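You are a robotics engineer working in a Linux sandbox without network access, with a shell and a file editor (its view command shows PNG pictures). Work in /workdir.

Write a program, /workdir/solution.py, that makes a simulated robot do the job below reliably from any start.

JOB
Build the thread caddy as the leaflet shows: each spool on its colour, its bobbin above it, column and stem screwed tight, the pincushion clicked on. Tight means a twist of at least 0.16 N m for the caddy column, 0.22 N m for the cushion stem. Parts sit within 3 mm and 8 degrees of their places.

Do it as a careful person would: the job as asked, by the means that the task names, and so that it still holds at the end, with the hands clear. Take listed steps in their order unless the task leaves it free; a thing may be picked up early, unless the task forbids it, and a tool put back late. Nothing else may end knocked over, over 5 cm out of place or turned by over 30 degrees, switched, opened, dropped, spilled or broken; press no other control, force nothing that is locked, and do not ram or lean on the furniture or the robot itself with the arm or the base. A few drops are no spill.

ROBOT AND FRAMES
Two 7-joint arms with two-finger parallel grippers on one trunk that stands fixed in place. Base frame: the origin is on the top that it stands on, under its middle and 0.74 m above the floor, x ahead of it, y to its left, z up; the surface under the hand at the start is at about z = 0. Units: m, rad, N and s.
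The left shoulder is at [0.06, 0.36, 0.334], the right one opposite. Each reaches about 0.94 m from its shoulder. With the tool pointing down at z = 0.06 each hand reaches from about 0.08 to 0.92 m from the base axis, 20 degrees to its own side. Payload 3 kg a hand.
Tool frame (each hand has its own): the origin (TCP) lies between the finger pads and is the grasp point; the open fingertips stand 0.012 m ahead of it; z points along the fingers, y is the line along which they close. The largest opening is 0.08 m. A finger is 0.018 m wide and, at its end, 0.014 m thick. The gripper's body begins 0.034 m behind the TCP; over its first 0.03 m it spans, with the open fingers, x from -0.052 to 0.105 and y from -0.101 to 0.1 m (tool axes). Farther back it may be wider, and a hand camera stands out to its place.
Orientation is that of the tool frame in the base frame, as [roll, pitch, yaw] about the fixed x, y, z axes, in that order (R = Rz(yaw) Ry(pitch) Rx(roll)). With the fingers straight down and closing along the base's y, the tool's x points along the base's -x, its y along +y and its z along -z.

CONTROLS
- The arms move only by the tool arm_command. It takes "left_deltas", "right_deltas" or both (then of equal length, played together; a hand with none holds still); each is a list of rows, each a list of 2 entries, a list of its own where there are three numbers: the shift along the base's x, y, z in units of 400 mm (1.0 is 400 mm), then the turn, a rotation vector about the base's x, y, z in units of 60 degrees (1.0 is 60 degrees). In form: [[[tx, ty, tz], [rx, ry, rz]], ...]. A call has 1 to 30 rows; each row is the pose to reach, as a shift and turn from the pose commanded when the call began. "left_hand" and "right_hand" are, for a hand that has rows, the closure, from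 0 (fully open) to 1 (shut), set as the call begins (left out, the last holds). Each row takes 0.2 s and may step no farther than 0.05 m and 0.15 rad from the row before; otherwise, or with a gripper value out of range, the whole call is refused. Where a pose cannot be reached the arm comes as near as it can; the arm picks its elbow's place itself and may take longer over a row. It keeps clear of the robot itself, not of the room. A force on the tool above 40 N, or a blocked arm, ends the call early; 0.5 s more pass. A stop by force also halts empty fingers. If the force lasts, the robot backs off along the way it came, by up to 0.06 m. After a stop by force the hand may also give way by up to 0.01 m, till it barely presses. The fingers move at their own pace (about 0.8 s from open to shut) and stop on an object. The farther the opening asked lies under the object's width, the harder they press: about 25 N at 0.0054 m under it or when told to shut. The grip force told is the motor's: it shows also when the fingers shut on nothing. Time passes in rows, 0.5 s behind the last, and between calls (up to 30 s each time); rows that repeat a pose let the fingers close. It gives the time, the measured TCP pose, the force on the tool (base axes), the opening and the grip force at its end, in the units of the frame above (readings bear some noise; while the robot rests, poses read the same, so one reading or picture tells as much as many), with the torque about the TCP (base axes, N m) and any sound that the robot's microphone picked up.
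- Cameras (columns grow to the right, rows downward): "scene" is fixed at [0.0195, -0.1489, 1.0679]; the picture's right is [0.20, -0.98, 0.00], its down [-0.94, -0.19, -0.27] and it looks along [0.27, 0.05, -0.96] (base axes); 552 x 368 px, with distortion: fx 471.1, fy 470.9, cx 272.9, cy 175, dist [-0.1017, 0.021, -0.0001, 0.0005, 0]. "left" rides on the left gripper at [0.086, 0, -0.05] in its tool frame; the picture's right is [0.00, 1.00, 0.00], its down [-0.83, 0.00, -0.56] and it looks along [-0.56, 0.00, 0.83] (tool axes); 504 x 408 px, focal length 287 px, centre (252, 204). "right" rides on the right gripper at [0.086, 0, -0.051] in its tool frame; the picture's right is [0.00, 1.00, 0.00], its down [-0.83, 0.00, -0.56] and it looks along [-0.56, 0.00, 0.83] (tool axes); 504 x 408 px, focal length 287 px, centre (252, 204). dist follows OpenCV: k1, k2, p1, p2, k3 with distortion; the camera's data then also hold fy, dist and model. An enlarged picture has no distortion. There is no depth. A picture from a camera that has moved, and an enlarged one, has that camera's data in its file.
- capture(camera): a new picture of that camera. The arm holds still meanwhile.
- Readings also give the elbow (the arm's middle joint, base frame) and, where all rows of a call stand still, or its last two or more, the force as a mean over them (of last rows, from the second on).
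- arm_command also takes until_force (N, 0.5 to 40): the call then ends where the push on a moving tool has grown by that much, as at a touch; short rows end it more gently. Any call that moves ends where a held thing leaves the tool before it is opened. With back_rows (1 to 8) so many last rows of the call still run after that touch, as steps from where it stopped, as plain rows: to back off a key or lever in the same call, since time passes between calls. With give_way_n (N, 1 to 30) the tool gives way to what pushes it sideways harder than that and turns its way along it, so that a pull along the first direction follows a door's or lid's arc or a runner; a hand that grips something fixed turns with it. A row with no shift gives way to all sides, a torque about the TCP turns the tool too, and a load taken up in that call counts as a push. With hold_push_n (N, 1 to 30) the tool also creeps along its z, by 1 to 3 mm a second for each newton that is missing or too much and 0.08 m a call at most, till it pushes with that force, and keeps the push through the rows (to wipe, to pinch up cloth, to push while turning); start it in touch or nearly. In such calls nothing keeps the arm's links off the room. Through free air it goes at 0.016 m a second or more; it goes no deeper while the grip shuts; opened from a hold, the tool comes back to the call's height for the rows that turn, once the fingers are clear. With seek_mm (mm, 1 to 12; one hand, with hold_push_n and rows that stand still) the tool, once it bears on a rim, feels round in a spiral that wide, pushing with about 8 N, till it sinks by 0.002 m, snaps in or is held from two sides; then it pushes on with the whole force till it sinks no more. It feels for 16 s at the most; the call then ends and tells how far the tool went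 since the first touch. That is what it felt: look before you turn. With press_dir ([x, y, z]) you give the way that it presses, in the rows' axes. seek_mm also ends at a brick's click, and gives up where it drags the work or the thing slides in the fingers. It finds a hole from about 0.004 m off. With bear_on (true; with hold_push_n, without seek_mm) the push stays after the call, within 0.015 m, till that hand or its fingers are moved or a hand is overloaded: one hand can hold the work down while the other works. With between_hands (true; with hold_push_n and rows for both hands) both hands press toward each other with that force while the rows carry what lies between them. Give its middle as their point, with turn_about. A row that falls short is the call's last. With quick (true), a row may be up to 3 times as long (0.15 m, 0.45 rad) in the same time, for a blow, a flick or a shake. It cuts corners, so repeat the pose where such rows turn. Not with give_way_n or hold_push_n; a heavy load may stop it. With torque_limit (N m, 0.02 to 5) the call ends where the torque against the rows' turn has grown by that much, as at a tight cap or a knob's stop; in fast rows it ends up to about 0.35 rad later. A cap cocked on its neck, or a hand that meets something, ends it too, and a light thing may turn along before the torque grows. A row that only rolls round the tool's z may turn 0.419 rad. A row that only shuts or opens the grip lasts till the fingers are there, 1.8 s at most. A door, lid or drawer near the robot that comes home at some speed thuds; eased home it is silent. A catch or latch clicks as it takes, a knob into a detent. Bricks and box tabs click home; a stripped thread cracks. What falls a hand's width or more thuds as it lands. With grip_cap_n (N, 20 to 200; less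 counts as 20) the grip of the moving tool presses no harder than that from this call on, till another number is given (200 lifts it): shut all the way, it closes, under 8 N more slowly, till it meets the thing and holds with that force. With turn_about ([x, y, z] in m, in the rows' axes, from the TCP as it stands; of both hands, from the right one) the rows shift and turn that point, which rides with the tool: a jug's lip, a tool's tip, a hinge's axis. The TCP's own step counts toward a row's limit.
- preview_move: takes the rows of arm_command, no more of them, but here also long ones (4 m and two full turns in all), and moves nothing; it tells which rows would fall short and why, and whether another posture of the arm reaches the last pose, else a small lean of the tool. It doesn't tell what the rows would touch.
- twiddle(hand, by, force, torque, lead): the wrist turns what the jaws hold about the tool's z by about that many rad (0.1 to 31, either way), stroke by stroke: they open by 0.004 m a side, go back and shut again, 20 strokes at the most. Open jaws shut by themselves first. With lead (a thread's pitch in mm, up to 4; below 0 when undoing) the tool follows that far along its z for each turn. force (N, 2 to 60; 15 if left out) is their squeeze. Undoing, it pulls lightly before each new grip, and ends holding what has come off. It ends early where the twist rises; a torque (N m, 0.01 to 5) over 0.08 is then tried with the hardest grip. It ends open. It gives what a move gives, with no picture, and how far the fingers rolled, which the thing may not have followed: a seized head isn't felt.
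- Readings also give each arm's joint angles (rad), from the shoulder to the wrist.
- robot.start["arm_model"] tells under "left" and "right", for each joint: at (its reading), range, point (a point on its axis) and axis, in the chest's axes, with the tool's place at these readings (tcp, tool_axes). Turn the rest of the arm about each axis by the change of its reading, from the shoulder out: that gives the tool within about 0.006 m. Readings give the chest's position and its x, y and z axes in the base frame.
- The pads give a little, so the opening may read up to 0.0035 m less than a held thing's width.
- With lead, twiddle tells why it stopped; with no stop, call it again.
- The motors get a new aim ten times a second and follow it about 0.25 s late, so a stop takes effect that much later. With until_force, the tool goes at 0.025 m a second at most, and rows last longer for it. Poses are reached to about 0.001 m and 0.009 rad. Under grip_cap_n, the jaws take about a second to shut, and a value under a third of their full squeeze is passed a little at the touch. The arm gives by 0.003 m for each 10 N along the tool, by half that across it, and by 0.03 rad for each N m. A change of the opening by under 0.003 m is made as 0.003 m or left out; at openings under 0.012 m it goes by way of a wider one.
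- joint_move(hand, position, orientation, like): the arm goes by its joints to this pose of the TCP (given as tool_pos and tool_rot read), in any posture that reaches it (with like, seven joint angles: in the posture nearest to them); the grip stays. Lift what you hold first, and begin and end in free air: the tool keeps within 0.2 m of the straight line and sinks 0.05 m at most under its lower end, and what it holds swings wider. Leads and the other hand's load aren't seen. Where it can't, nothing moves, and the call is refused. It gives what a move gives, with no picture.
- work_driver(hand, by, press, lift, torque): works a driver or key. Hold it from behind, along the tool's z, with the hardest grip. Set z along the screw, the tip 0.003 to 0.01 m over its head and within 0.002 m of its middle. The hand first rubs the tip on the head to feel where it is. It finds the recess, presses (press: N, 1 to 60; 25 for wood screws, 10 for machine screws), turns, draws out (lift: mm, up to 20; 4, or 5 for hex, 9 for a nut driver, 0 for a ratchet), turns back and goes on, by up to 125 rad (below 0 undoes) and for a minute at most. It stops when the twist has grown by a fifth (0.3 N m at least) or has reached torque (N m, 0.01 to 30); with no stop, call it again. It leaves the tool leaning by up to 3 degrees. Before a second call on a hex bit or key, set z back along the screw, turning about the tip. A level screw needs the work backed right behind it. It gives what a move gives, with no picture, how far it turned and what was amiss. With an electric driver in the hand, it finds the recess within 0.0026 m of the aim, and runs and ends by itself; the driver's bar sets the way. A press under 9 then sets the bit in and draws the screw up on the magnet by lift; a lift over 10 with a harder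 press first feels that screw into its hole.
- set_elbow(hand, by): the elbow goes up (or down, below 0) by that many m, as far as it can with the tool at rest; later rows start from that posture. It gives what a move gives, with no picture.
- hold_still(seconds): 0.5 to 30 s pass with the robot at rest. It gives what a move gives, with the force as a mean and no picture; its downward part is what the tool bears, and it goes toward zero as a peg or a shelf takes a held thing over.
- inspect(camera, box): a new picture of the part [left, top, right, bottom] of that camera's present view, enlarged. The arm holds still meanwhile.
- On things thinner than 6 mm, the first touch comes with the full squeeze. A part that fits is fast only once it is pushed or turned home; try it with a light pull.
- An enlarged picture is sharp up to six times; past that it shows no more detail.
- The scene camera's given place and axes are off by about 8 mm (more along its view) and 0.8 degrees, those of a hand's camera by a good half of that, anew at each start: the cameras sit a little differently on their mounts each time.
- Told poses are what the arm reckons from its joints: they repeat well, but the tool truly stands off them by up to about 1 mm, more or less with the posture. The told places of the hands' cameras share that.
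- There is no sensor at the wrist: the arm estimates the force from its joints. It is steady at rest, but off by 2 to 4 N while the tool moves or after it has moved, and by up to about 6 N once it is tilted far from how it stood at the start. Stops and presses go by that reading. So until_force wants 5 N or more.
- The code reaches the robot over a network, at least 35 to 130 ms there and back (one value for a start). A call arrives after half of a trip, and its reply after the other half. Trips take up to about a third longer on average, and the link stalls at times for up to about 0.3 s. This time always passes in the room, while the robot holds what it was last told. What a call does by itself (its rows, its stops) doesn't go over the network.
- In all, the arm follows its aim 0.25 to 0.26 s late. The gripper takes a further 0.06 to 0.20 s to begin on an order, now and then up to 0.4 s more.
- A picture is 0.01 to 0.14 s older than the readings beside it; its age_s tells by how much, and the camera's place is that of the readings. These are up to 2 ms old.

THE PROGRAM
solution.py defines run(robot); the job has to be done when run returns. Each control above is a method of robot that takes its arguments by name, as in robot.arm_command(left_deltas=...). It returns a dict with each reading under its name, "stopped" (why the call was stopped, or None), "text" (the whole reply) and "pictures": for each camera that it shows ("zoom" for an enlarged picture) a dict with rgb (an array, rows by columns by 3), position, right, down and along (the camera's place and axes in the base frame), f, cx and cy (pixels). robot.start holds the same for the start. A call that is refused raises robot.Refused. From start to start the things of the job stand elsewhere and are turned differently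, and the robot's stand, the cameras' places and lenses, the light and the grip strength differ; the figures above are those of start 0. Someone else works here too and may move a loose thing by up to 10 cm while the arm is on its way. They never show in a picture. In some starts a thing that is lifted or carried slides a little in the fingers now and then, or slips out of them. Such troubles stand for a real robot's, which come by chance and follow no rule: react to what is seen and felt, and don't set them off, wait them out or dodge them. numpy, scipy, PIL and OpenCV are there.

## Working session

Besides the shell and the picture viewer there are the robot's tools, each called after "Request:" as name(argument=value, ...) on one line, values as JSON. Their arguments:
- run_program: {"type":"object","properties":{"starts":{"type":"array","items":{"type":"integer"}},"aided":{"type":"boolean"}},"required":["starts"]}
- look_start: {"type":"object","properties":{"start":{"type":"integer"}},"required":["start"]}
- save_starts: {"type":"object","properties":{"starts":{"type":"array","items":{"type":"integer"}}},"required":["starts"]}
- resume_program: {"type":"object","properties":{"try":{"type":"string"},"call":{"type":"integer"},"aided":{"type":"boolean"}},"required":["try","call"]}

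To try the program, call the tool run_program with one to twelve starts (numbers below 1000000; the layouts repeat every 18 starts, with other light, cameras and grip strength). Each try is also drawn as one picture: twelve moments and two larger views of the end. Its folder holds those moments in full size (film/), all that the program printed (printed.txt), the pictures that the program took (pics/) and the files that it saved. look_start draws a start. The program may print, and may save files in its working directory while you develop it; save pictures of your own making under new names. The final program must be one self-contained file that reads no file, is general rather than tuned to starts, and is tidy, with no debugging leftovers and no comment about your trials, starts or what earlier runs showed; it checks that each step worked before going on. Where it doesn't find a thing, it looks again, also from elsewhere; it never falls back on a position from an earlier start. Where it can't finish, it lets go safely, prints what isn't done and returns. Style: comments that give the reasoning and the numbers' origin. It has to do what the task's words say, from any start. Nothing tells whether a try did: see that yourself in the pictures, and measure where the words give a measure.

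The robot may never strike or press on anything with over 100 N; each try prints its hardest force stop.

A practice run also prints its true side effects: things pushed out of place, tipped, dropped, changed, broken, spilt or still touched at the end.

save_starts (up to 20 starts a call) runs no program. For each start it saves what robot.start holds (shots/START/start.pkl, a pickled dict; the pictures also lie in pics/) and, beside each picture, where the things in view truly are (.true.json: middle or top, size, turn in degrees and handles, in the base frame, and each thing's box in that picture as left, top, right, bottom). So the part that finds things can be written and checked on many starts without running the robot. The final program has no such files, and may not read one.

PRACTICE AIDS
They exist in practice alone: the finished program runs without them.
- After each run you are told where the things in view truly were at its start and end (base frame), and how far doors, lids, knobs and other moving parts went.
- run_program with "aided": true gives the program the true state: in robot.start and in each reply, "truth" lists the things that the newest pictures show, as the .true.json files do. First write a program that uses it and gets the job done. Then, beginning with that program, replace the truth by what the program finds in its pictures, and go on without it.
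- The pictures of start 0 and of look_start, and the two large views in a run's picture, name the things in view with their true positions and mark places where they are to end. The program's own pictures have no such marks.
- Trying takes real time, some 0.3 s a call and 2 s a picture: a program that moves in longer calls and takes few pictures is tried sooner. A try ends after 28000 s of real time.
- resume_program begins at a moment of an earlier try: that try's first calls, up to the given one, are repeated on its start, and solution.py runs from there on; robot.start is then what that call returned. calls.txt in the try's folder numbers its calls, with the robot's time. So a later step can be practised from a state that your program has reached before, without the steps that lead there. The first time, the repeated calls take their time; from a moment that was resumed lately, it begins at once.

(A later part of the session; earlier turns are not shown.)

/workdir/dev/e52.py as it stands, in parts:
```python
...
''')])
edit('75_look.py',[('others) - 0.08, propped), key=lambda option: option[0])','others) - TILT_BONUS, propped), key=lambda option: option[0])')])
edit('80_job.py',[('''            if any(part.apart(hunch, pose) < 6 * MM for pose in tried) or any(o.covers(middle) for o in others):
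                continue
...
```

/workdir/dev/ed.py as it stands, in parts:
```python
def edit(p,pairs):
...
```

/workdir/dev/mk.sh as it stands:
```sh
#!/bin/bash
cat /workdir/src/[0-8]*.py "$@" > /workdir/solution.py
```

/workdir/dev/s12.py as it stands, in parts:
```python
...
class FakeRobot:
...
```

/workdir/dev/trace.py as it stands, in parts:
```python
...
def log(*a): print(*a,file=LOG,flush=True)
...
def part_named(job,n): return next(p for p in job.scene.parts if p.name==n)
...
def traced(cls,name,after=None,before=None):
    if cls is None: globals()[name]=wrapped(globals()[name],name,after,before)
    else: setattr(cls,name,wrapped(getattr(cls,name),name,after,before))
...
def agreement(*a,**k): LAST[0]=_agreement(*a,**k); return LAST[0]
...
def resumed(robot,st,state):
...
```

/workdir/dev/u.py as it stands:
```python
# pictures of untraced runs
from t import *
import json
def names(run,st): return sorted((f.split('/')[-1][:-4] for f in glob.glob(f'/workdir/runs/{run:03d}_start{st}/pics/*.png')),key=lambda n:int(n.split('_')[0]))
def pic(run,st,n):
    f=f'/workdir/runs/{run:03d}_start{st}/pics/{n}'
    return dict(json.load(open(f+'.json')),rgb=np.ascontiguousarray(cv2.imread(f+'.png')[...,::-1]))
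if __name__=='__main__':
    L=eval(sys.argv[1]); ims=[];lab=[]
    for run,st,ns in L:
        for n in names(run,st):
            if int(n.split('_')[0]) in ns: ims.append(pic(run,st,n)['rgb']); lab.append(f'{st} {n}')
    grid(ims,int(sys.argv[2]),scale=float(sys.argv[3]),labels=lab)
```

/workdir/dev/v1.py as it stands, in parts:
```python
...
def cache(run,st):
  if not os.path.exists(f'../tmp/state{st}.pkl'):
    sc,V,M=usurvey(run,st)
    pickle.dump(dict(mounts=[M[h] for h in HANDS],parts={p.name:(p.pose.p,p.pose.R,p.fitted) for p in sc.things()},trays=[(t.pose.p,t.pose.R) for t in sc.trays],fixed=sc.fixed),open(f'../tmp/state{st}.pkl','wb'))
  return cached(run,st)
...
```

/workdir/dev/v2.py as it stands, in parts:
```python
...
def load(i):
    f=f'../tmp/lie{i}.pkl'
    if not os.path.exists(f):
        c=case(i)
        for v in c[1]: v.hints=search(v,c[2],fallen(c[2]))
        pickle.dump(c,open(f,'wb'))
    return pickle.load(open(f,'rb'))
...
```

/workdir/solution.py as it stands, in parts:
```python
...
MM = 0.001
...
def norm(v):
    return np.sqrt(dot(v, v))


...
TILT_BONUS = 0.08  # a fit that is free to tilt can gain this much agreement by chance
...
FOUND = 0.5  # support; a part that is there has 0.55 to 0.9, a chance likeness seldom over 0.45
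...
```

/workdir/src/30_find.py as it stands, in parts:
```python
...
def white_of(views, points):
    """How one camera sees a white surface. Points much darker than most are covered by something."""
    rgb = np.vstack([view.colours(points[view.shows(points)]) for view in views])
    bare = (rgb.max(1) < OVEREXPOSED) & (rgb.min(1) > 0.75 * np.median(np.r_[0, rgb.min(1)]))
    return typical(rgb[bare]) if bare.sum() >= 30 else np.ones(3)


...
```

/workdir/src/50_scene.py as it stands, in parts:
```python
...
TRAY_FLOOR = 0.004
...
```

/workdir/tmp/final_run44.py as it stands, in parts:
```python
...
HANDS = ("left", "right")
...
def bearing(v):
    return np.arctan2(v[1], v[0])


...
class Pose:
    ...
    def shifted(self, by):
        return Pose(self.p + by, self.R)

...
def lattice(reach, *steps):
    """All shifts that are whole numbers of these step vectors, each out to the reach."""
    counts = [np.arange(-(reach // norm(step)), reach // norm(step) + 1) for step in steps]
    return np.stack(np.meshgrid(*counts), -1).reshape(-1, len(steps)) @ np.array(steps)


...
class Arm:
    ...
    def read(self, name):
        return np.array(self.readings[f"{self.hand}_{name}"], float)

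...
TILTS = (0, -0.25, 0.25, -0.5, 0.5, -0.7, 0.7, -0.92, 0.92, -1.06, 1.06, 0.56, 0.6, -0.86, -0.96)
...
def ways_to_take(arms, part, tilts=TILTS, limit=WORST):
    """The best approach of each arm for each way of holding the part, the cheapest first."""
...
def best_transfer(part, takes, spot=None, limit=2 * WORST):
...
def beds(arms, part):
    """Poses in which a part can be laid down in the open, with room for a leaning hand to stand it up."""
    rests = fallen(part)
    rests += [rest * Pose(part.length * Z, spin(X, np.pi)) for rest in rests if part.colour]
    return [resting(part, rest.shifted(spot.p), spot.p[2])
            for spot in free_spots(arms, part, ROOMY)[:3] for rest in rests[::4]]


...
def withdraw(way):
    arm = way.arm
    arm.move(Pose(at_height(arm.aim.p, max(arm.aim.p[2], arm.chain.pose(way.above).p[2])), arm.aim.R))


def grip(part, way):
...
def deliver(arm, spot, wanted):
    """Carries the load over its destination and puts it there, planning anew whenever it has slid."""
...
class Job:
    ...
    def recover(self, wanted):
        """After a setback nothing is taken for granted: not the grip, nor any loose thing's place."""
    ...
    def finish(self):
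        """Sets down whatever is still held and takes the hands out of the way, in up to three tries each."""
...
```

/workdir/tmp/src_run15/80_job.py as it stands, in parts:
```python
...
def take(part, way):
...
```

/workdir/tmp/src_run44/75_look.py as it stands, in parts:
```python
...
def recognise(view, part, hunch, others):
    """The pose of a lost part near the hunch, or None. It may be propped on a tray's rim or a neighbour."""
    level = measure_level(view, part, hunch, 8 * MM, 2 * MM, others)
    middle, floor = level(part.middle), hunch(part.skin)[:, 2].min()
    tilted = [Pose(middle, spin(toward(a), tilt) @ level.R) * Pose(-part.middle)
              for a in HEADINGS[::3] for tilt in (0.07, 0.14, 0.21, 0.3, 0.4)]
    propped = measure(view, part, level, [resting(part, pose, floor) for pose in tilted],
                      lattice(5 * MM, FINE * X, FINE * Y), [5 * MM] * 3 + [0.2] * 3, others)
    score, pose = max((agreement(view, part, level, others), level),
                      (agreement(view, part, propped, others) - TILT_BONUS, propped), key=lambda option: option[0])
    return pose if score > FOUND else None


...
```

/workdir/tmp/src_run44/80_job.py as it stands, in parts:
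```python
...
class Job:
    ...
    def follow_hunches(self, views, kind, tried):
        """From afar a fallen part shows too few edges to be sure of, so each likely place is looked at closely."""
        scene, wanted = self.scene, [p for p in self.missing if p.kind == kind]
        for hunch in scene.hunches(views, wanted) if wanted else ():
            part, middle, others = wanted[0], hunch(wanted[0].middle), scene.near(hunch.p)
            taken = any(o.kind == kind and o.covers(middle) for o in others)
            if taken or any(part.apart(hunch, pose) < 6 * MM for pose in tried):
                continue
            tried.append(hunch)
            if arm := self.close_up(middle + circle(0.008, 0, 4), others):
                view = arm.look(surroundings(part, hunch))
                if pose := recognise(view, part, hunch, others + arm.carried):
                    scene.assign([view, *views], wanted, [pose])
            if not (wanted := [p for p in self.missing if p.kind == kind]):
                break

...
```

View /workdir/tmp/a.png

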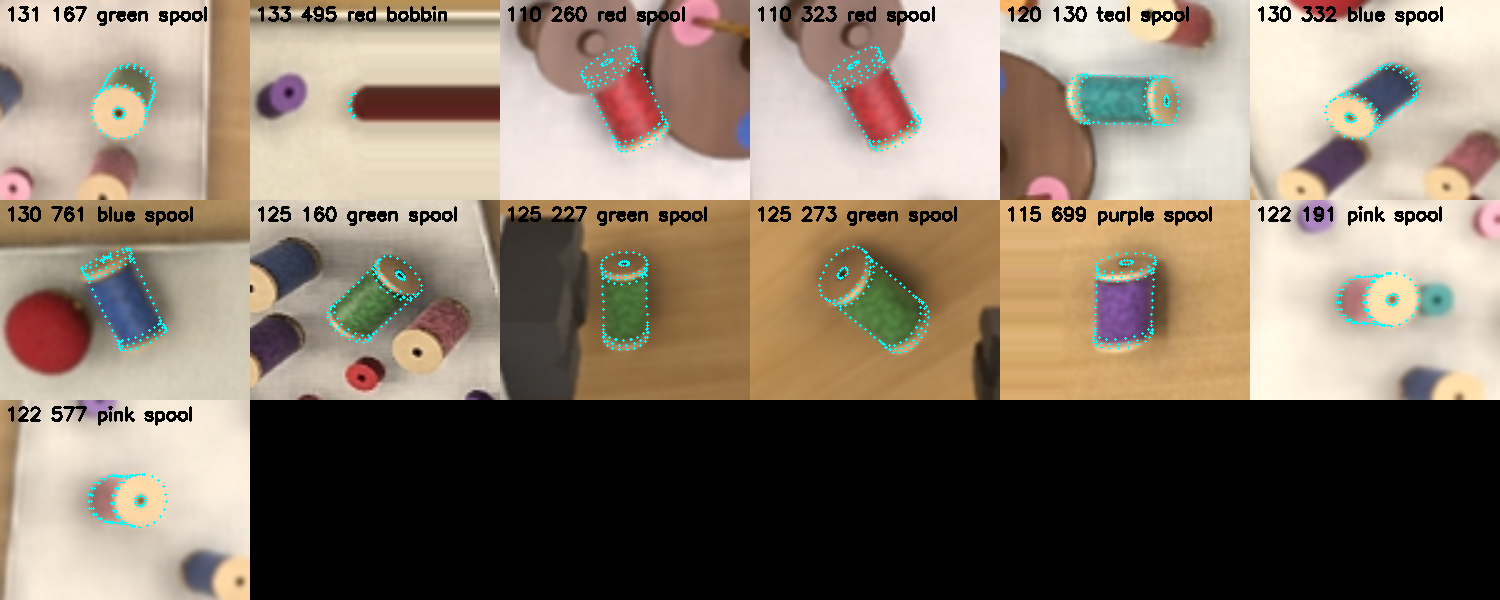

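```bash
cd /workdir/dev; cat > e45c.py <<'E'
from ed import edit
edit('75_look.py',[
('''    """The pose of a lost part near the hunch, or None. It may be propped on a tray's rim or a neighbour."""
''','''    """The agreement and pose of a lost part near the hunch. It may be propped on a tray's rim or a neighbour."""
'''),
('''    score, pose = max((agreement(view, part, level, others), level),
                      (agreement(view, part, propped, others) - TILT_BONUS, propped), key=lambda option: option[0])
    return pose if score > FOUND else None
''','''    return max((agreement(view, part, level, others), level),
               (agreement(view, part, propped, others) - TILT_BONUS, propped), key=lambda option: option[0])
''')])
edit('80_job.py',[
('''        """From afar a fallen part shows too few edges to be sure of, so each likely place is looked at closely."""
        scene, wanted = self.scene, [p for p in self.missing if p.kind == kind]
        for hunch in scene.hunches(views, wanted) if wanted else ():
''','''        """From afar a fallen part shows too few edges to be sure of, so each likely place is looked at
        closely. That look also decides between the hunches for one place, as for standing and lying."""
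        scene, wanted = self.scene, [p for p in self.missing if p.kind == kind]
        hunches = scene.hunches(views, wanted) if wanted else []
        for hunch in hunches:
'''),
('''                if pose := recognise(view, part, hunch, others + arm.carried):
                    scene.assign''','''                rivals = [recognise(view, part, rival, others + arm.carried) for rival in hunches
                          if norm(rival(part.middle) - middle) < 10 * MM]
                score, pose = max(rivals, key=lambda rival: rival[0])
                if score > FOUND:
                    scene.assign''')])
E
python e45c.py; ./mk.sh; grep -n "recognise" ../solution.py; grep -l "staging" ../runs/*/printed.txt; ls *stag* *only* 2>/dev/null; grep -l "staging" *.py; sed -n 1,84p trace.py | cut -c1-200
```

```text
1753:def recognise(view, part, hunch, others):
2127:                rivals = [recognise(view, part, rival, others + arm.carried) for rival in hunches
../runs/032_start59/printed.txt
../runs/033_start59/printed.txt
only1.py
x30.py


# ======== dev tracing
import pickle,time,functools,traceback
np.set_printoptions(precision=2,suppress=True,linewidth=200)
T0=time.time(); LOG=open('log.txt','w'); NSHOT=[0]; NCALL=[0]
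def log(*a): print(*a,file=LOG,flush=True)
def P(p): return f"[{p.p[0]*1000:.1f} {p.p[1]*1000:.1f} {p.p[2]*1000:.1f} | ax {np.degrees(p.R[0,2]):.1f} {np.degrees(p.R[1,2]):.1f} | yaw {np.degrees(bearing(p.R[:,0])):.1f}]" if p else 'None'
def H(p): return f"[{p.p[0]*1000:.2f} {p.p[1]*1000:.2f} {p.p[2]*1000:.2f} | sw {np.degrees(np.arctan2(p.R[0,2],-p.R[2,2])):.1f} side {np.degrees(np.arcsin(p.R[1,2])):.1f}]"
_call=Arm.call
def call(self,control,**a):
    NCALL[0]+=1
    try: r=_call(self,control,**a)
    except Exception as e: log('  REFUSED',NCALL[0],control,e); raise
    if control=='preview_move':
        if 'short' in r['text']: log('  PREVIEW',r['text'])
    elif control not in('capture','inspect'):
        o={k:v for k,v in a.items() if not k.endswith('deltas') and k not in('hand','position','orientation','like','press_dir')}
        dq=np.abs(self.q-a['like']).max() if 'like' in a else 0
        log(f"  c{NCALL[0]} t{r.get('time',0):.0f} {self.hand[0]} {control[:5]} {o or ''} -> {self.tool.p*1000} gap {self.gap*1000:.1f} F{self.read('ft_force')} g{self.read('grasp_force'):.0f}",f'dq {
        rest=' '.join(l for l in r['text'].split('\n') if not l.startswith(('left_','right_','chest','time','left joints','right joints','stopped')) and 'head pan' not in l and 'so far' not in l)
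        if rest.strip(): log('     TEXT',rest[:300])
    return r
Arm.call=call
_look=Arm.look
def look(self,points=None):
    v=_look(self,points)
    pic=dict(rgb=v.rgb,f=v.f,cx=v.centre[0]+.5,cy=v.centre[1]+.5,position=v.told.p,right=v.told.R[:,0],down=v.told.R[:,1],along=v.told.R[:,2])
    sc=self.scene
    pic.update(cam=self.hand,tag='full' if points is None else 'zoom',read={k:x for k,x in self.readings.items() if k.startswith(('left_','right_'))},mount=self.mount,truth=self.readings.get('truth'),
       scene={p.name:(p.pose.p,p.pose.R,p.fitted) for p in sc.things()},load=self.load and (self.load.name,self.hold.p,self.hold.R))
    pickle.dump(pic,open('shot%03d.pkl'%NSHOT[0],'wb')); log(f'  shot {NSHOT[0]} f {v.f:.0f}'); v.n=NSHOT[0]; NSHOT[0]+=1
    return v
Arm.look=look
def dump_state(job,name='state.pkl'):
    sc=job.scene
    pickle.dump(dict(mounts=[a.mount for a in job.arms],parts={p.name:(p.pose.p,p.pose.R,p.fitted) for p in sc.things()},trays=[(t.pose.p,t.pose.R) for t in sc.trays],fixed=sc.fixed),open(name,'wb'))
def part_named(job,n): return next(p for p in job.scene.parts if p.name==n)
def wrapped(f,name,after,before=None):
    def g(*a,**k):
        if before: before(*a,**k)
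        t=time.process_time()
        try: r=f(*a,**k)
        except Setback as e:
            if not getattr(e,'seen',0): log('  SETBACK in',name,':',e,f'(last agreement {LAST[0]:.2f})'); e.seen=1
            raise
        g.dt=time.process_time()-t
        try: after and after(r,*a,**k)
        except Exception as e: log('trace error',name,repr(e))
        return r
    return g
def traced(cls,name,after=None,before=None):
    if cls is None: globals()[name]=wrapped(globals()[name],name,after,before)
    else: setattr(cls,name,wrapped(getattr(cls,name),name,after,before))
def desc(w): 
    return f"{w.arm.hand[0]} {w.cost:.2f} hd {np.degrees(bearing(-w.tool.R[:,0])):4.0f} p {np.arcsin(-w.tool.R[2,0]):.2f} d{w.drop*1000:.0f}"
LAST=[0]
_agreement=agreement
def agreement(*a,**k): LAST[0]=_agreement(*a,**k); return LAST[0]
traced(None,'locate',lambda r,arm,part,reach: log(f'  LOCATE {LAST[0]:.2f}',part.name,P(part.pose)))
traced(None,'measure_hold',lambda r,arm: log(f'  HOLD {LAST[0]:.2f}',H(arm.hold)))
traced(None,'measure_anchor',lambda r,arm,part: log(f'  ANCHOR {LAST[0]:.2f}',P(part.anchor.pose)))
MEAS=[None]
traced(None,'measure',lambda r,*a,**k: MEAS.__setitem__(0,r))
traced(None,'check_seat',lambda r,arm,part: log(f'  SEAT {LAST[0]:.2f}',(MEAS[0].p-part.home.p)*1000,P(part.pose)))
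traced(None,'plan',lambda r,arms,part: log('  PLAN',part.name,r and (r.part.name,desc(r.take),desc(r.put),P(r.spot)),f'{plan.dt:.1f}s'))
traced(None,'destination',lambda r,*a: log('  DEST',P(r[0]),desc(r[1])))
traced(None,'lookout',lambda r,arm,start,*a: norm(r.p-start.p)>0 and log('  LOOKOUT',(r.p-start.p)*1000))
traced(Arm,'feel',lambda r,*a: log(f'  FEEL left {r*1000:.1f}'))
traced(Job,'fit',None,lambda job,part: (log('==== ',part.name),log(f'  wall {time.time()-T0:.0f} cpu {time.process_time():.0f}')))
traced(Job,'advance')
traced(None,'recognise',lambda r,v,part,h,o: log('  RECOGNISE',part.kind,h(part.middle)*1000,f'lean {np.degrees(h.lean):.0f} ->',r and (r(part.middle)*1000,f'lean {np.degrees(r.lean):.0f} brg {np.degr
traced(None,'look_at_pin',lambda r,arm,part: r is None and log(f'  NOT ON PIN {LAST[0]:.2f}'))
def _stock(r,job,*a):
    for p in job.scene.things():
        if not p.fitted or p.keyed: log('    ',p.name,P(p.pose))
    log('  MISSING',[p.name for p in job.missing])
traced(Job,'survey',lambda r,job: (dump_state(job),log('MOUNTS',[a.mount*1000 for a in job.arms]),_stock(r,job)))
traced(Job,'recover',_stock,lambda job,w: log('  RECOVER'))


class Proxy:
    def __init__(s,robot,start): s._r=robot; s.start=start
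    def __getattr__(s,k): return getattr(s._r,k)
```

```bash
cd /workdir/dev; cat x30.py; grep -n "def beds" -A22 ../src/70_plan.py; head -60 ../runs/044_start125/calls.txt | tr '\n' ';'; echo; python - <<'E'
from u import *
print(names(44,125)[:24])
E
cat ../runs/032_start59/printed.txt ../runs/033_start59/printed.txt; grep -n "RECOGNISE" ../runs/03[23]_start59/log.txt
```

```text
ONLY=[False]
_grips=grips
def grips(part,tilt):
    return [g for g in _grips(part,tilt) if not ONLY[0] or not part.pose.lies or abs(g[1][0][1].axis[1])>.7 or norm(part.pose(part.middle)-ONLY[0]())>1e-9]
_grip=grip
def grip(part,way):
    _grip(part,way); ONLY[0]=False
_plan0=plan
def plan(arms,part):
    if ONLY[0]: m=part.pose(part.middle); ONLY[0]=lambda: m
    return _plan0(arms,part)
plan.dt=0
def run(robot):
    job=resumed(robot,59%18,'/workdir/runs/029_start59/state.pkl'); sc=job.scene
    sc.fixed=np.vstack([POST,as_balls(sc.base.pose(COUNTER_EDGE),.015),as_balls(sc.base.pose(MACHINE_ROOM),.15),as_balls(sc.trays[0].pose(LEAFLET_ROOM),3*MM),as_balls(sc.trays[1].pose(CLOTH_ROOM),3*MM)])
    s=pickle.load(open('/workdir/runs/029_start59/shot176.pkl','rb'))
    for p in (sc.base,*sc.parts): x,R,p.fitted=s['scene'][p.name]; p.pose=Pose(x,R)
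    for part in sc.parts:
        if part.fitted: continue
        if part.kind=='spool' and not part.pose.lies:
          try:
            log('#### staging',part.name)
            takes=ways_to_take(job.arms,part,TILTS[:5] if part.kind=='spool' else TILTS[3:])
            B=[b.shifted(.007*Z) for b in beds(job.arms,part)[:9]]
            if part.kind=='spool': B=[resting(part,Pose(free_spots(job.arms,part,ROOMY)[1].p,spin(Z,a)@spin(Y,.75)),0) for a in (-1.6,-1.2,-2,1.6)]
            T=next(filter(None,(best_transfer(part,takes,b) for b in B)),None)
            if T:
                grip(part,T.take); withdraw(T.take); deliver(T.take.arm,T.spot,part)
                part.pose=resting(part,part.pose,0); ONLY[0]=True
                if part.kind=='spool': part.pose=None; job.troubled=True
            else: log('no staging')
          except Setback as e: print('staging',e); job.troubled=True; ONLY[0]=True
        if not job.fit(part) or part.name=='blue spool': break
    job.finish(); print([p.name for p in sc.parts if not p.fitted])
239:def beds(arms, part):
240-    """Poses in which a part can be laid down in the open, with room for a leaning hand to stand it up."""
241-    rests = fallen(part)
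242-    rests += [rest * Pose(part.length * Z, spin(X, np.pi)) for rest in rests if part.colour]
243-    return [resting(part, rest.shifted(spot.p), spot.p[2])
244-            for spot in free_spots(arms, part, ROOMY)[:3] for rest in rests[::4]]
245-
246-
247-def plan(arms, part):
248-    """The next transfer toward fitting the part. Mostly a nearly upright hand can take it straight to its place."""
249-    return (best_transfer(part, ways_to_take(arms, part, TILTS[:3]), limit=2.0)
250-            or hard_transfer(arms, part, WORST) or hard_transfer(arms, part, LAST_RESORT))
251-
252-
253-def hard_transfer(arms, part, limit):
254-    """To its place if any grip makes that easy, else by way of a better spot,
255-    else a neighbour that is in the way goes aside first."""
256-    takes = ways_to_take(arms, part, TILTS, limit)
257-    best = best_transfer(part, takes)
258-    cost = best.cost if best else np.inf
259-    if cost < (RIGHTING if part.pose.lies else EASY):
260-        return best
261-    first = righting(arms, part, takes) if part.pose.lies else relay(arms, part, takes, cost - 1)
1 2.0 s joint_move;2 4.0 s joint_move;3 5.6 s joint_move;4 7.8 s joint_move;5 7.8 s capture;6 10.6 s joint_move;7 10.6 s capture;8 13.2 s joint_move;9 15.8 s joint_move;10 15.8 s capture;11 18.1 s joint_move;12 19.5 s joint_move;13 19.6 s capture;14 21.5 s joint_move;15 24.1 s joint_move;16 25.9 s joint_move;17 28.2 s joint_move;18 30.1 s joint_move;19 30.2 s capture;20 32.5 s joint_move;21 32.5 s capture;22 35.3 s joint_move;23 38.6 s joint_move;24 38.6 s capture;25 40.4 s joint_move;26 41.9 s joint_move;27 42.0 s capture;28 49.7 s joint_move;29 49.7 s inspect;30 53.3 s joint_move;31 53.4 s inspect;32 56.5 s joint_move;33 56.5 s inspect;34 60.2 s joint_move;35 63.9 s joint_move;36 63.9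 s inspect;37 67.9 s joint_move;38 70.3 s joint_move;39 72.1 s joint_move;40 74.5 s joint_move;41 76.8 s joint_move;42 76.9 s inspect;43 79.6 s joint_move;44 79.7 s inspect;45 83.4 s joint_move;46 87.0 s joint_move;47 87.1 s inspect;48 91.0 s joint_move;49 91.0 s inspect;50 106.9 s arm_command;51 108.6 s joint_move;52 110.3 s joint_move;53 110.3 s inspect;54 110.5 s preview_move;55 114.5 s arm_command;56 114.5 s inspect;57 115.4 s arm_command;58 117.9 s arm_command;59 119.3 s arm_command;60 121.0 s arm_command;
['000_scene', '000_left', '000_right', '006_left', '008_left', '013_left', '016_left', '024_right', '026_right', '030_right', '034_right', '037_zoom', '039_zoom', '042_zoom', '046_zoom', '054_zoom', '056_zoom', '060_zoom', '063_zoom', '068_zoom', '072_zoom', '078_zoom', '082_zoom', '085_zoom']
staging the left arm was stopped: stopped (left hand): the force on the tool passed its limit at 53 N (the readings are from after the stop); the commanded pose is now the measured one
[]
staging the right arm was stopped: stopped in row 4 (right hand): the held thing left the tool; the commanded pose is now the measured one
pink bobbin: the pink bobbin is not where it was
staging the purple bobbin is not seen in the fingers
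blue bobbin: the blue bobbin is not where it was
[]
../runs/033_start59/log.txt:106:  RECOGNISE spool [353.64 370.73  18.5 ] lean 90 -> (array([353.59, 370.4 ,  19.27]), 'lean 90 brg 127', '0.88') last 0.88 2.3s
../runs/033_start59/log.txt:284:  RECOGNISE bobbin [531.32 -29.52   5.85] lean 0 -> (array([530.98, -29.85,   7.09]), 'lean 0 brg 0', '0.89') last 0.89 0.8s
../runs/033_start59/log.txt:513:  RECOGNISE bobbin [568.26  -9.9    5.85] lean 0 -> (array([568.32, -10.04,   6.33]), 'lean 0 brg 0', '0.90') last 0.90 0.7s
```

```bash
cd /workdir/dev; python - <<'E'
import re
s=open('trace.py').read().split('\n')
for i,l in enumerate(s):
    if l.startswith("traced(None,'recognise'"):
        s[i]="traced(None,'recognise',lambda r,v,part,h,o: log('  RECOGNISE',part.kind,h(part.middle)*1000,f'lean {np.degrees(h.lean):.0f} ->',r[1](part.middle)*1000,f'lean {np.degrees(r[1].lean):.0f} brg {np.degrees(bearing(r[1].axis)):.0f} score {r[0]:.2f} {recognise.dt:.1f}s'))"
open('trace.py','w').write('\n'.join(s))
E
cat > x45.py <<'E'

def run(robot):
    job=resumed(robot,125%18,'/workdir/tmp/state125.pkl'); sc=job.scene
    sc.whites=pickle.load(open('/workdir/tmp/whites125.pkl','rb'))
    for name in ('yellow bobbin','orange bobbin','purple bobbin','orange spool'):
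        part=part_named(job,name)
        try:
            log('#### staging',part.name)
            takes=ways_to_take(job.arms,part,TILTS[3:])
            T=next(filter(None,(best_transfer(part,takes,b.shifted(.002*Z)) for b in beds(job.arms,part)[:18])),None)
            if not T: log('no staging'); continue
            grip(part,T.take); withdraw(T.take); deliver(T.take.arm,T.spot,part); log('LAID',part.pose(part.middle)*1000,np.degrees(part.pose.lean))
        except Setback as e: print('staging',e)
        if job.holder: break
        part.pose=None; job.recover(sc.parts[0]); print(name,part.pose and (part.pose(part.middle)*1000,np.degrees(part.pose.lean)))
    job.finish()
E
python - <<'E'
from v1 import *
sc,V,M=cache(44,125)
floors=np.reshape([t.pose(lattice(0.11,0.01*X,0.01*Y)+TRAY_FLOOR*Z) for t in sc.trays],(-1,3)); W={h:white_of([v for v in V if v.hand==h],floors) for h in HANDS}
pickle.dump(W,open('/workdir/tmp/whites125.pkl','wb')); print(W)
E
./mk.sh trace.py x45.py
```

```text
{'left': array([1.  , 0.94, 0.86]), 'right': array([1.  , 0.92, 0.84])}
```

Request:
resume_program(try="044_start125", call=49)

```text
start 125: the program ran to its end; ended at 120 s after 3 calls; force stops 0; side effects: none; picture: runs/045_start125/film.png
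truly, at the start (base frame, m): caddy tier middle [0.447, -0.271, 0.043], turned -83.0 degrees; silk spool middle [0.344, -0.163, 0.029], turned -83.0 degrees; silk bobbin middle [0.267, 0.255, 0.01], turned 99.0 degrees; silk spool middle [0.426, 0.214, 0.029], turned -85.0 degrees; silk bobbin middle [0.296, -0.224, 0.01], turned -83.0 degrees; silk spool middle [0.339, 0.36, 0.029], turned -85.0 degrees; silk bobbin middle [0.294, -0.403, 0.006], turned -127.0 degrees; silk spool middle [0.351, 0.205, 0.029], turned -85.0 degrees; silk bobbin middle [0.342, -0.223, 0.01], turned -37.0 degrees; silk spool middle [0.403, -0.154, 0.029], turned -83.0 degrees; silk bobbin middle [0.239, 0.356, 0.01], turned -85.0 degrees; silk spool middle [0.345, 0.282, 0.029], turned -85.0 degrees; silk bobbin middle [0.302, -0.279, 0.01], turned -83.0 degrees; silk spool middle [0.294, 0.306, 0.029], turned 57.0 degrees; silk bobbin middle [0.242, 0.185, 0.01], turned 6.0 degrees; silk spool middle [0.305, 0.195, 0.029], turned 121.0 degrees
truly, at the end (base frame, m): caddy tier middle [0.447, -0.271, 0.043], turned -83.0 degrees; silk spool middle [0.344, -0.163, 0.029], turned -83.0 degrees; silk bobbin middle [0.267, 0.255, 0.01], turned 99.0 degrees; silk spool middle [0.426, 0.214, 0.029], turned -85.0 degrees; silk bobbin middle [0.296, -0.224, 0.01], turned -83.0 degrees; silk spool middle [0.339, 0.36, 0.029], turned -85.0 degrees; silk bobbin middle [0.294, -0.403, 0.006], turned -127.0 degrees; silk spool middle [0.351, 0.205, 0.029], turned -85.0 degrees; silk bobbin middle [0.342, -0.223, 0.01], turned -37.0 degrees; silk spool middle [0.403, -0.154, 0.029], turned -83.0 degrees; silk bobbin middle [0.239, 0.356, 0.01], turned -85.0 degrees; silk spool middle [0.345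, 0.282, 0.029], turned -85.0 degrees; silk bobbin middle [0.302, -0.279, 0.01], turned -83.0 degrees; silk spool middle [0.294, 0.306, 0.029], turned 57.0 degrees; silk bobbin middle [0.242, 0.185, 0.01], turned 6.0 degrees; silk spool middle [0.305, 0.195, 0.029], turned 121.0 degrees
```

```bash
cd /workdir; cat runs/045_start125/log.txt runs/045_start125/printed.txt; sed -n 1,238p src/70_plan.py
```

```text
#### staging yellow bobbin
no staging
#### staging orange bobbin
no staging
#### staging purple bobbin
no staging
#### staging orange spool
no staging
  c1 t116 l joint  -> [565.9 238.5 385.1] gap 80.1 F[ 0.8 -0.5  1.1] g0  
  c2 t118 l joint  -> [540.9 586.4 573.7] gap 80.1 F[0.6 1.  2.1] g0  
  c3 t120 l joint  -> [246.3 790.7 712.7] gap 80.1 F[-0.1 -0.3  2.2] g0  
# ---------------------------------------------------------------- choosing grips

HEADINGS = np.radians(np.arange(0, 360, 10))
# Tilts of the fingers against the vertical. At the last ones the camera or the hand's back just clears the table.
TILTS = (0, -0.25, 0.25, -0.5, 0.5, -0.7, 0.7, -0.92, 0.92, -1.06, 1.06, 0.56, 0.6, -0.86, -0.96)
STEEPEST = 1.15  # tilted any farther, the hand's body would lie on the table
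# Costs: 1 stands for 8 mm of room beside the hand. A transfer under EASY is taken
# as it is, or under RIGHTING if the hand has to tilt by a right angle to stand the part up.
# An approach over WORST is worth its risk only if there is no other, and then up to LAST_RESORT.
EASY, RIGHTING, WORST, LAST_RESORT = 4.0, 5.5, 6.0, 10.0
ROOMY = 0.07  # free space round a spot in which a leaning hand can work
LOOK_RISE = 0.025  # from this far over its pin a held spool no longer hides the pin's tip
# N m that the wrist has to feel: a quarter more than the task asks, for its estimate is rough.
SCREWS = {"column": 0.20, "stem": 0.28}
FASTENED = (*SCREWS, "cushion")
# The TCP's height on a part, and its width there. The pads reach from 12 mm ahead of
# the TCP to 7 mm behind it. The tier is taken by a peg: the palm does not fit between them.
GRIPS = {"spool": (0.045, 0.029), "bobbin": (0.015, 0.0205), "column": (0.091, 0.031),
         "stem": (0.078, 0.048), "cushion": (0.017, 0.049), "tier": (0.071, 0.005)}


def thickness(part, hold):
    """How far it keeps the pads apart, held by its two ends or else by its sides."""
    return part.length if abs(hold.axis[1]) > 0.7 else GRIPS[part.kind][1]


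def opening(part, hold):
    """Open jaws stand this far apart for it: 5 mm of play a side."""
    return thickness(part, hold) + 0.010


@dataclass
class Approach:
    """A way straight down to a tool pose, from a posture above it."""
    arm: Arm
    tool: Pose
    hold: Pose  # the part in tool axes
    above: np.ndarray
    cost: float
    drop: float = 0.0  # how far over its seat the part is let go


@dataclass
class Transfer:
    """One arm takes a part and puts it on a spot of the table, or else where it belongs."""
    part: Part
    take: Approach
    put: Approach
    spot: Pose = None

    @property
    def cost(self):
        return self.take.cost + self.put.cost


@contextmanager
def supposing(poses):
    """For planning: as if these parts stood at these poses, or (None) were gone."""
    real = {part: part.pose for part in poses}
    for part, pose in poses.items():
        part.pose = pose
    try:
        yield
    finally:
        for part, pose in real.items():
            part.pose = pose


def tops(balls):
    """Only the highest of the balls that stand over each square millimetre."""
    balls = balls[np.argsort(-balls[:, 2])]
    return balls[np.unique(np.round(balls[:, :2] / MM) @ [1, 1e4], return_index=True)[1]]


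def room_above(tool, boxes, balls):
    """The least clearance on the way straight down to a tool pose whose y is level. A ball
    that lies beyond a box in a level or downward direction does so all the way up."""
    down = np.arctan2(-tool.R[2, 0], -tool.R[2, 2])
    angles = np.clip(np.pi / 4 * (np.round(down / (np.pi / 4)) + np.arange(-3, 4)), down - np.pi / 2, down + np.pi / 2)
    directions = np.c_[np.sin(angles), np.cos(angles)]
    ends = dot(np.where(directions > 0, boxes[:, 1:, ::2], boxes[:, :1, ::2]), directions)
    centres = tool.local(balls[:, :3]).T
    beyond = ((directions @ centres[::2])[None] - ends[..., None]).max(1)
    beside = np.maximum(boxes[:, 0, 1:2] - centres[1], centres[1] - boxes[:, 1, 1:2])
    distance = np.sqrt((np.maximum(beyond, 0) ** 2 + np.maximum(beside, 0) ** 2).min(0)) - balls[:, 3]
    return distance.min(initial=AMPLE)


def best_approach(arm, part, options, watched, watch_from, limit):
    """The cheapest of the options (tool pose, hold) to come down to with open jaws, or
    None. Costs are for little room, a tilted hand, a strained arm, likeness to a try that
    failed, and watched points that the camera can't see when it is watch_from higher."""
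    scene, chain, boxes = arm.scene, arm.chain, hand_boxes(opening(part, options[0][1]))
    if lowest(options[0][0], HAND_BOXES) < scene.floor(watched.mean(0)) + 3 * MM:
        return None
    space, others = Space(arm, but=part), scene.near(watched[0], part)
    near = space.things[norm((space.things[:, :3] - watched[0])[:, :2]) < 0.25]
    near = tops(near[near[:, 2] + near[:, 3] > lowest(options[0][0], boxes) - 2 * MM])
    rated = []
    for tool, hold in options:
        pitch = np.pi - tool.lean
        cost = 1.25 * pitch ** 2 + 0.25 * (pitch > 0.1) + arm.misgiving(tool)
        if cost < limit and (room := room_above(tool, boxes, near)) > 2 * MM:
            rated.append((cost + 0.008 / room, tool, hold))
    best = None
    for cost, tool, hold in sorted(rated, key=lambda r: r[0]):
        postures = chain.postures(tool) if cost < limit else np.zeros((0, 7))
        postures = postures[np.argsort(chain.strain(postures))[:32:8]]
        postures = postures[cost + chain.strain(postures) < limit]
        if not len(postures) or clearance(tool, HAND_BOXES, space.robot) < HAND_KEEPS:
            continue
        eye = tool(CAMERA) + watch_from * Z
        cost += 2 * np.any([o.hides(watched, eye, o.pose, MM) for o in others] or [False], 0).mean()
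        loaded = np.vstack([boxes, load_box(part, hold)])
        starts = (tool.shifted(rise * Z) for rise in np.arange(watch_from, 0.3, 0.01) if cost < limit)
        start = next((s for s in starts if clearance(s, loaded, near, scene.safe_level) > 0.018), None)
        for q in postures if start else ():
            room = space.room(q, HAND_BOXES)
            if np.all(room > (2 * MM, 0)) and (above := chain.follow(q, start)) is not None:
                robot = min(room[1], space.room(above, HAND_BOXES)[1])
                total = cost + max(chain.strain(q), chain.strain(above)) + 40 * (AMPLE - HAND_KEEPS - robot)
                if robot > 0 and total < limit and space.room(above, loaded)[0] > 2 * MM:
                    best, limit = Approach(arm, tool, hold, above, total), total
                    break
    return best


def grips(part, tilt):
    """Sets of options (tool pose, hold) that close square to the part's axis, each with
    a cost. Within a set the part sits alike in the fingers."""
    def options(pose, attitudes, height, tips, back=0.0):
        """The TCP is at this height on the part, short of its axis by `back`; the fingertips keep off the floor."""
        tools = [Pose(pose(height * Z) - back * np.sign(pitch) * toward(heading), hand_axes(heading, pitch))
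                 for heading, pitch in attitudes if abs(pitch) < STEEPEST]
        tools = [t.shifted(max(0, floor + tips - lowest(t, finger_boxes(0))) * Z) for t in tools]
        return [(tool, tool.inverse() * pose) for tool in tools]

    def sets(pose):
        headings, height = (bearing(pose.axis), bearing(-pose.axis)), GRIPS[part.kind][0]
        attitudes = [(heading, tilt) for heading in HEADINGS] if pose.lean < 0.1 else list(
            zip(headings, (tilt - pose.lean, tilt + pose.lean)))
        if pose.lies:
            # By its head it can be stood up; by its middle or foot it can at least be laid elsewhere.
            places = [min(height, part.length), part.length / 2] + [4 * MM] * (part.kind in SCREWS)
            for heading, place, (cost, tips) in itertools.product(headings, places, ((0, 3), (0.8, 7.5), (2, 11.5))):
                if tips * MM < part.radius:
                    yield cost, options(pose, [(heading, tilt)], place, tips * MM)
                    # A spool or bobbin that has rolled up against something still has its ends free.
                    if part.colour and place == part.length / 2 and abs(pose.axis[2]) < 0.1:
                        yield cost + 2, options(pose, [(heading + np.pi / 2, tilt)], place, tips * MM)
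        elif part.kind == "tier":
            for at, attitude in itertools.product(UPPER.values(), attitudes[::3]):
                on_peg = options(pose * Pose(at_height(at, 0)), [attitude], height, 0)
                yield 0, [(tool, tool.inverse() * pose) for tool, _ in on_peg]
        elif part.kind == "bobbin":
            # The pads' edge crosses its axis 3 mm over its underside, or at most 8 mm: the hand stays
            # higher to clear a rim or spools, or a tilted one stops short to keep off a pedestal.
            corner = 0.012 * abs(np.sin(tilt)) - 0.009 * np.cos(tilt)
            for cost, tips, short in ((0, 3, 0), (0.5, 3, 3), (0.8, 5.5, 0), (1.5, 3, 5), (1.8, 5.5, 2.5), (2, 7.5, 0)):
                if abs(tilt) > 0.4 or not short:
                    back = corner + short * MM / np.tan(max(abs(tilt), 0.4))
                    yield cost, options(pose, attitudes, 0, tips * MM, max(back, 0))
        else:
            yield 0, options(pose, attitudes, height, 3 * MM)

    skin, poses = part.pose(part.skin), [part.pose]
    floor = skin[:, 2].min()
    if part.colour:  # spools and bobbins are alike at both ends
        poses.append(part.pose * Pose(part.length * Z, spin(X, np.pi)))
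    return [(cost, found) for pose in poses for cost, found in sets(pose)
            if found and clearance(found[0][0], HAND_BOXES, as_balls(skin)) > MM]


def ways_to_take(arms, part, tilts=TILTS, limit=WORST):
    """The best approach of each arm for each way of holding the part, the cheapest first."""
    ways, watched = [], part.pose(circle(part.radius, part.face, 8))
    for arm, tilt in itertools.product(arms, tilts):
        for cost, options in grips(part, tilt):
            if way := best_approach(arm, part, options, watched, 0.05, limit - cost):
                ways.append(replace(way, cost=way.cost + cost))
    return sorted(ways, key=lambda way: way.cost)


def way_to_put(arm, part, hold, spot=None, limit=WORST):
    """The best approach that brings the part, held like this, home or else to a spot."""
    home, pin = (part.home, part.pin) if spot is None else (spot, 0.02)
    turns = [0] if part.keyed and spot is None else HEADINGS
    if home.lies:  # the turn about the part's axis that brings the hand on top
        turns = [bearing(-home.R[2]) - bearing(hold.R[2])]
    # Where the palm would meet the stem's cap, a spool is let go short of its seat and slides
    # the rest. So is a bobbin, if the fingertips reach past it or the hand would meet the table.
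    best, drops = None, (0, 0.009, 0.018) if part.kind == "spool" and spot is None else (0,)
    if part.kind == "bobbin" and not home.lies:
        least = np.clip(2 * MM - lowest(hold.inverse(), finger_boxes(0)), 0, 0.011)
        drops = (least, 0.02) if spot else (least,)
    for drop in drops:
        options = [(home * Pose(drop * Z, spin(Z, a)) * hold.inverse(), hold) for a in turns]
        tool, bottom = options[0][0], home(part.skin)[:, 2].min()
        if np.pi - tool.lean < STEEPEST and lowest(tool, finger_boxes(0)) > bottom + MM:
            watched = home(circle(4 * MM, pin, 6))
            if way := best_approach(arm, part, options, watched, pin + LOOK_RISE - drop, limit - 100 * drop):
                best = replace(way, cost=way.cost + 100 * drop, drop=drop)
                limit = best.cost
    return best


def in_line(hold):
    """Whether the wrist's roll would turn the held part about its own axis."""
    return hold.axis[2] < -np.cos(0.03) and norm(hold.p[:2]) < 1.8 * MM


def best_transfer(part, takes, spot=None, limit=2 * WORST):
    best = None
    for take in takes:
        if put := take.cost < limit and way_to_put(take.arm, part, take.hold, spot, min(WORST, limit - take.cost)):
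            best = Transfer(part, take, put, spot)
            limit = best.cost
    return best


def free_spots(arms, part, spare=0.025):
    """Places to set a part down, in a tray or on the open table ahead of the base
    and to its right, with this much room all round; those that both arms reach well first."""
    scene = arms[0].scene
    grid = np.array([(x, y, 0) for x in np.arange(-2, 3) * 0.045 for y in np.arange(-2, 3) * 0.045])
    areas = [tray.pose for tray in scene.trays] + [scene.base.pose * Pose((0.2, y, 0)) for y in (0, -0.225)]
    points = np.vstack([area(grid) for area in areas])
    balls = np.vstack([scene.balls(part), Space(arms[0]).robot])
    balls = balls[balls[:, 2] - balls[:, 3] < 0.25]

    def awkward(point):
        room = (norm((balls[:, :3] - point)[:, :2]) - balls[:, 3]).min() - part.radius
        reach = max(abs(norm((point - arm.chain.shoulder)[:2]) - 0.52) for arm in arms)
        return reach + 0.003 / room if room > spare else np.inf

    return [Pose(at_height(p, scene.floor(p))) for p in sorted(points, key=awkward) if awkward(p) < np.inf]
```

```bash
cd /workdir/dev; ./mk.sh; cat > v8.py <<'E'
from v1 import *
sc,V,M=cache(44,125); job=Job(FakeRobot(125%18)); job.scene=sc
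for a in job.arms: a.scene=sc
for part in [p for p in sc.parts if p.kind=='bobbin'][int(sys.argv[1])::2]:
    takes=ways_to_take(job.arms,part,TILTS[3:],10)
    print(part.name,len(takes),[(h,next((i for i,b in enumerate(beds(job.arms,part)[:9]) if best_transfer(part,takes,b.shifted(h*Z),20)),None)) for h in (.002,.007,.012)],flush=True)
E
export OMP_NUM_THREADS=1; (python v8.py 0 > ../tmp/o1 2>&1 & python v8.py 1 > ../tmp/o2 2>&1; wait); cat ../tmp/o1 ../tmp/o2; grep -n "staging\|FEEL\|LOCATE\|DEST\|SETBACK" ../runs/032_start59/log.txt | head -40
```

```text
teal bobbin 7 [(0.002, None), (0.007, None), (0.012, None)]
yellow bobbin 82 [(0.002, None), (0.007, 0), (0.012, 0)]
red bobbin 32 [(0.002, None), (0.007, None), (0.012, 7)]
purple bobbin 75 [(0.002, None), (0.007, 0), (0.012, 0)]
green bobbin 61 [(0.002, None), (0.007, 7), (0.012, 7)]
orange bobbin 76 [(0.002, None), (0.007, 7), (0.012, 0)]
pink bobbin 2 [(0.002, None), (0.007, None), (0.012, None)]
blue bobbin 67 [(0.002, None), (0.007, 0), (0.012, 0)]
10:  LOCATE 0.87 purple spool [667.3 4.2 15.1 | ax 13.8 -55.6 | yaw 103.4]
12:  FEEL left 0.3
14:  LOCATE 0.88 purple spool [667.2 4.4 15.0 | ax 13.8 -55.6 | yaw 103.4]
20:  FEEL left -0.3
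25:  DEST None r 2.43 hd  -51 p -0.95 d0
44:  FEEL left -0.1
47:  FEEL left 1.1
54:#### staging blue spool
59:  LOCATE 0.79 blue spool [380.2 336.8 4.4 | ax 0.0 0.0 | yaw -3.9]
61:  FEEL left 0.8
63:  LOCATE 0.84 blue spool [380.5 336.9 4.7 | ax 0.0 0.0 | yaw -3.9]
66:  FEEL left 0.4
71:  DEST [596.4 -23.0 0.0 | ax 0.0 0.0 | yaw 0.0] r 0.22 hd   84 p 0.00 d0
79:  FEEL left 0.2
81:  FEEL left 1.6
84:no staging
92:  LOCATE 0.81 blue spool [596.9 -23.3 0.4 | ax 0.0 0.0 | yaw -130.0]
94:  FEEL left 0.2
96:  LOCATE 0.74 blue spool [597.1 -23.4 0.6 | ax 0.0 0.0 | yaw -130.0]
99:  FEEL left -0.1
104:  DEST None r 1.14 hd  179 p -0.25 d0
119:  FEEL left -0.0
121:  FEEL left 0.6
129:#### staging pink bobbin
137:  LOCATE 0.75 pink bobbin [320.4 333.8 4.3 | ax -0.0 0.0 | yaw 5.1]
139:  FEEL left -0.1
141:  LOCATE 0.63 pink bobbin [320.3 333.8 4.4 | ax -0.0 0.0 | yaw 5.1]
144:  FEEL left 0.1
149:  DEST [461.3 -17.1 0.0 | ax 0.0 0.0 | yaw 0.0] l 1.28 hd  145 p 0.59 d0
157:  FEEL left 0.3
159:  FEEL left 1.1
173:  LOCATE 0.89 pink bobbin [459.9 -15.5 0.8 | ax -0.0 0.0 | yaw 0.0]
175:  FEEL left -0.2
177:  LOCATE 0.87 pink bobbin [460.0 -15.8 1.0 | ax -0.0 0.0 | yaw 0.0]
180:  FEEL left -0.1
185:  DEST None r 0.95 hd   59 p -0.24 d0
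201:  FEEL left -0.1
204:  FEEL left 0.6
212:#### staging purple bobbin
222:  LOCATE 0.88 purple bobbin [278.4 260.6 4.2 | ax 0.0 -0.0 | yaw 2.4]
```

```bash
cd /workdir/dev; sed -i "s/b.shifted(.002\*Z))/b.shifted(.007*Z),20)/; s/TILTS\[3:\])/TILTS[3:],10)/; s/'orange spool'/'blue bobbin'/" x45.py; ./mk.sh trace.py x45.py
```

```text
(no output)
```

Request:
resume_program(try="044_start125", call=49)

```text
start 125: the program ran to its end; ended at 567 s after 241 calls; force stops 0; side effects: none; picture: runs/046_start125/film.png
truly, at the start (base frame, m): caddy tier middle [0.447, -0.271, 0.043], turned -83.0 degrees; silk spool middle [0.344, -0.163, 0.029], turned -83.0 degrees; silk bobbin middle [0.267, 0.255, 0.01], turned 99.0 degrees; silk spool middle [0.426, 0.214, 0.029], turned -85.0 degrees; silk bobbin middle [0.296, -0.224, 0.01], turned -83.0 degrees; silk spool middle [0.339, 0.36, 0.029], turned -85.0 degrees; silk bobbin middle [0.294, -0.403, 0.006], turned -127.0 degrees; silk spool middle [0.351, 0.205, 0.029], turned -85.0 degrees; silk bobbin middle [0.342, -0.223, 0.01], turned -37.0 degrees; silk spool middle [0.403, -0.154, 0.029], turned -83.0 degrees; silk bobbin middle [0.239, 0.356, 0.01], turned -85.0 degrees; silk spool middle [0.345, 0.282, 0.029], turned -85.0 degrees; silk bobbin middle [0.302, -0.279, 0.01], turned -83.0 degrees; silk spool middle [0.294, 0.306, 0.029], turned 57.0 degrees; silk bobbin middle [0.242, 0.185, 0.01], turned 6.0 degrees; silk spool middle [0.305, 0.195, 0.029], turned 121.0 degrees
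truly, at the end (base frame, m): caddy tier middle [0.447, -0.271, 0.043], turned -83.0 degrees; silk spool middle [0.344, -0.163, 0.029], turned -83.0 degrees; silk bobbin middle [0.267, 0.255, 0.01], turned 99.0 degrees; silk spool middle [0.426, 0.214, 0.029], turned -85.0 degrees; silk bobbin middle [0.296, -0.224, 0.01], turned -83.0 degrees; silk spool middle [0.339, 0.36, 0.029], turned -85.0 degrees; silk bobbin middle [0.616, -0.07, 0.01], turned 90.0 degrees; silk spool middle [0.351, 0.205, 0.029], turned -85.0 degrees; silk bobbin middle [0.342, -0.223, 0.01], turned -37.0 degrees; silk spool middle [0.403, -0.154, 0.029], turned -83.0 degrees; silk bobbin middle [0.239, 0.356, 0.01], turned -85.0 degrees; silk spool middle [0.345, 0.282, 0.029], turned -85.0 degrees; silk bobbin middle [0.566, -0.045, 0.006], turned -49.0 degrees; silk spool middle [0.294, 0.306, 0.029], turned 57.0 degrees; silk bobbin middle [0.416, 0.073, 0.006], turned -125.0 degrees; silk spool middle [0.305, 0.195, 0.029], turned 121.0 degrees
truly, parts that move: yarn guide slides from 0 (shut) to 12 (open) mm: -0 at the start, -0 to -0 on the way, -0 at the end; knitting mill crank turns from 0 (shut) to 360 (open) degrees: 0 at the start, 0 to 0 on the way, 0 at the end
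yellow bobbin (array([239.57, 357.13,   9.85]), np.float64(0.0))
purple bobbin (array([415.4 ,  72.64,   5.85]), np.float64(0.0))
staging the spot for the blue bobbin is not free
```

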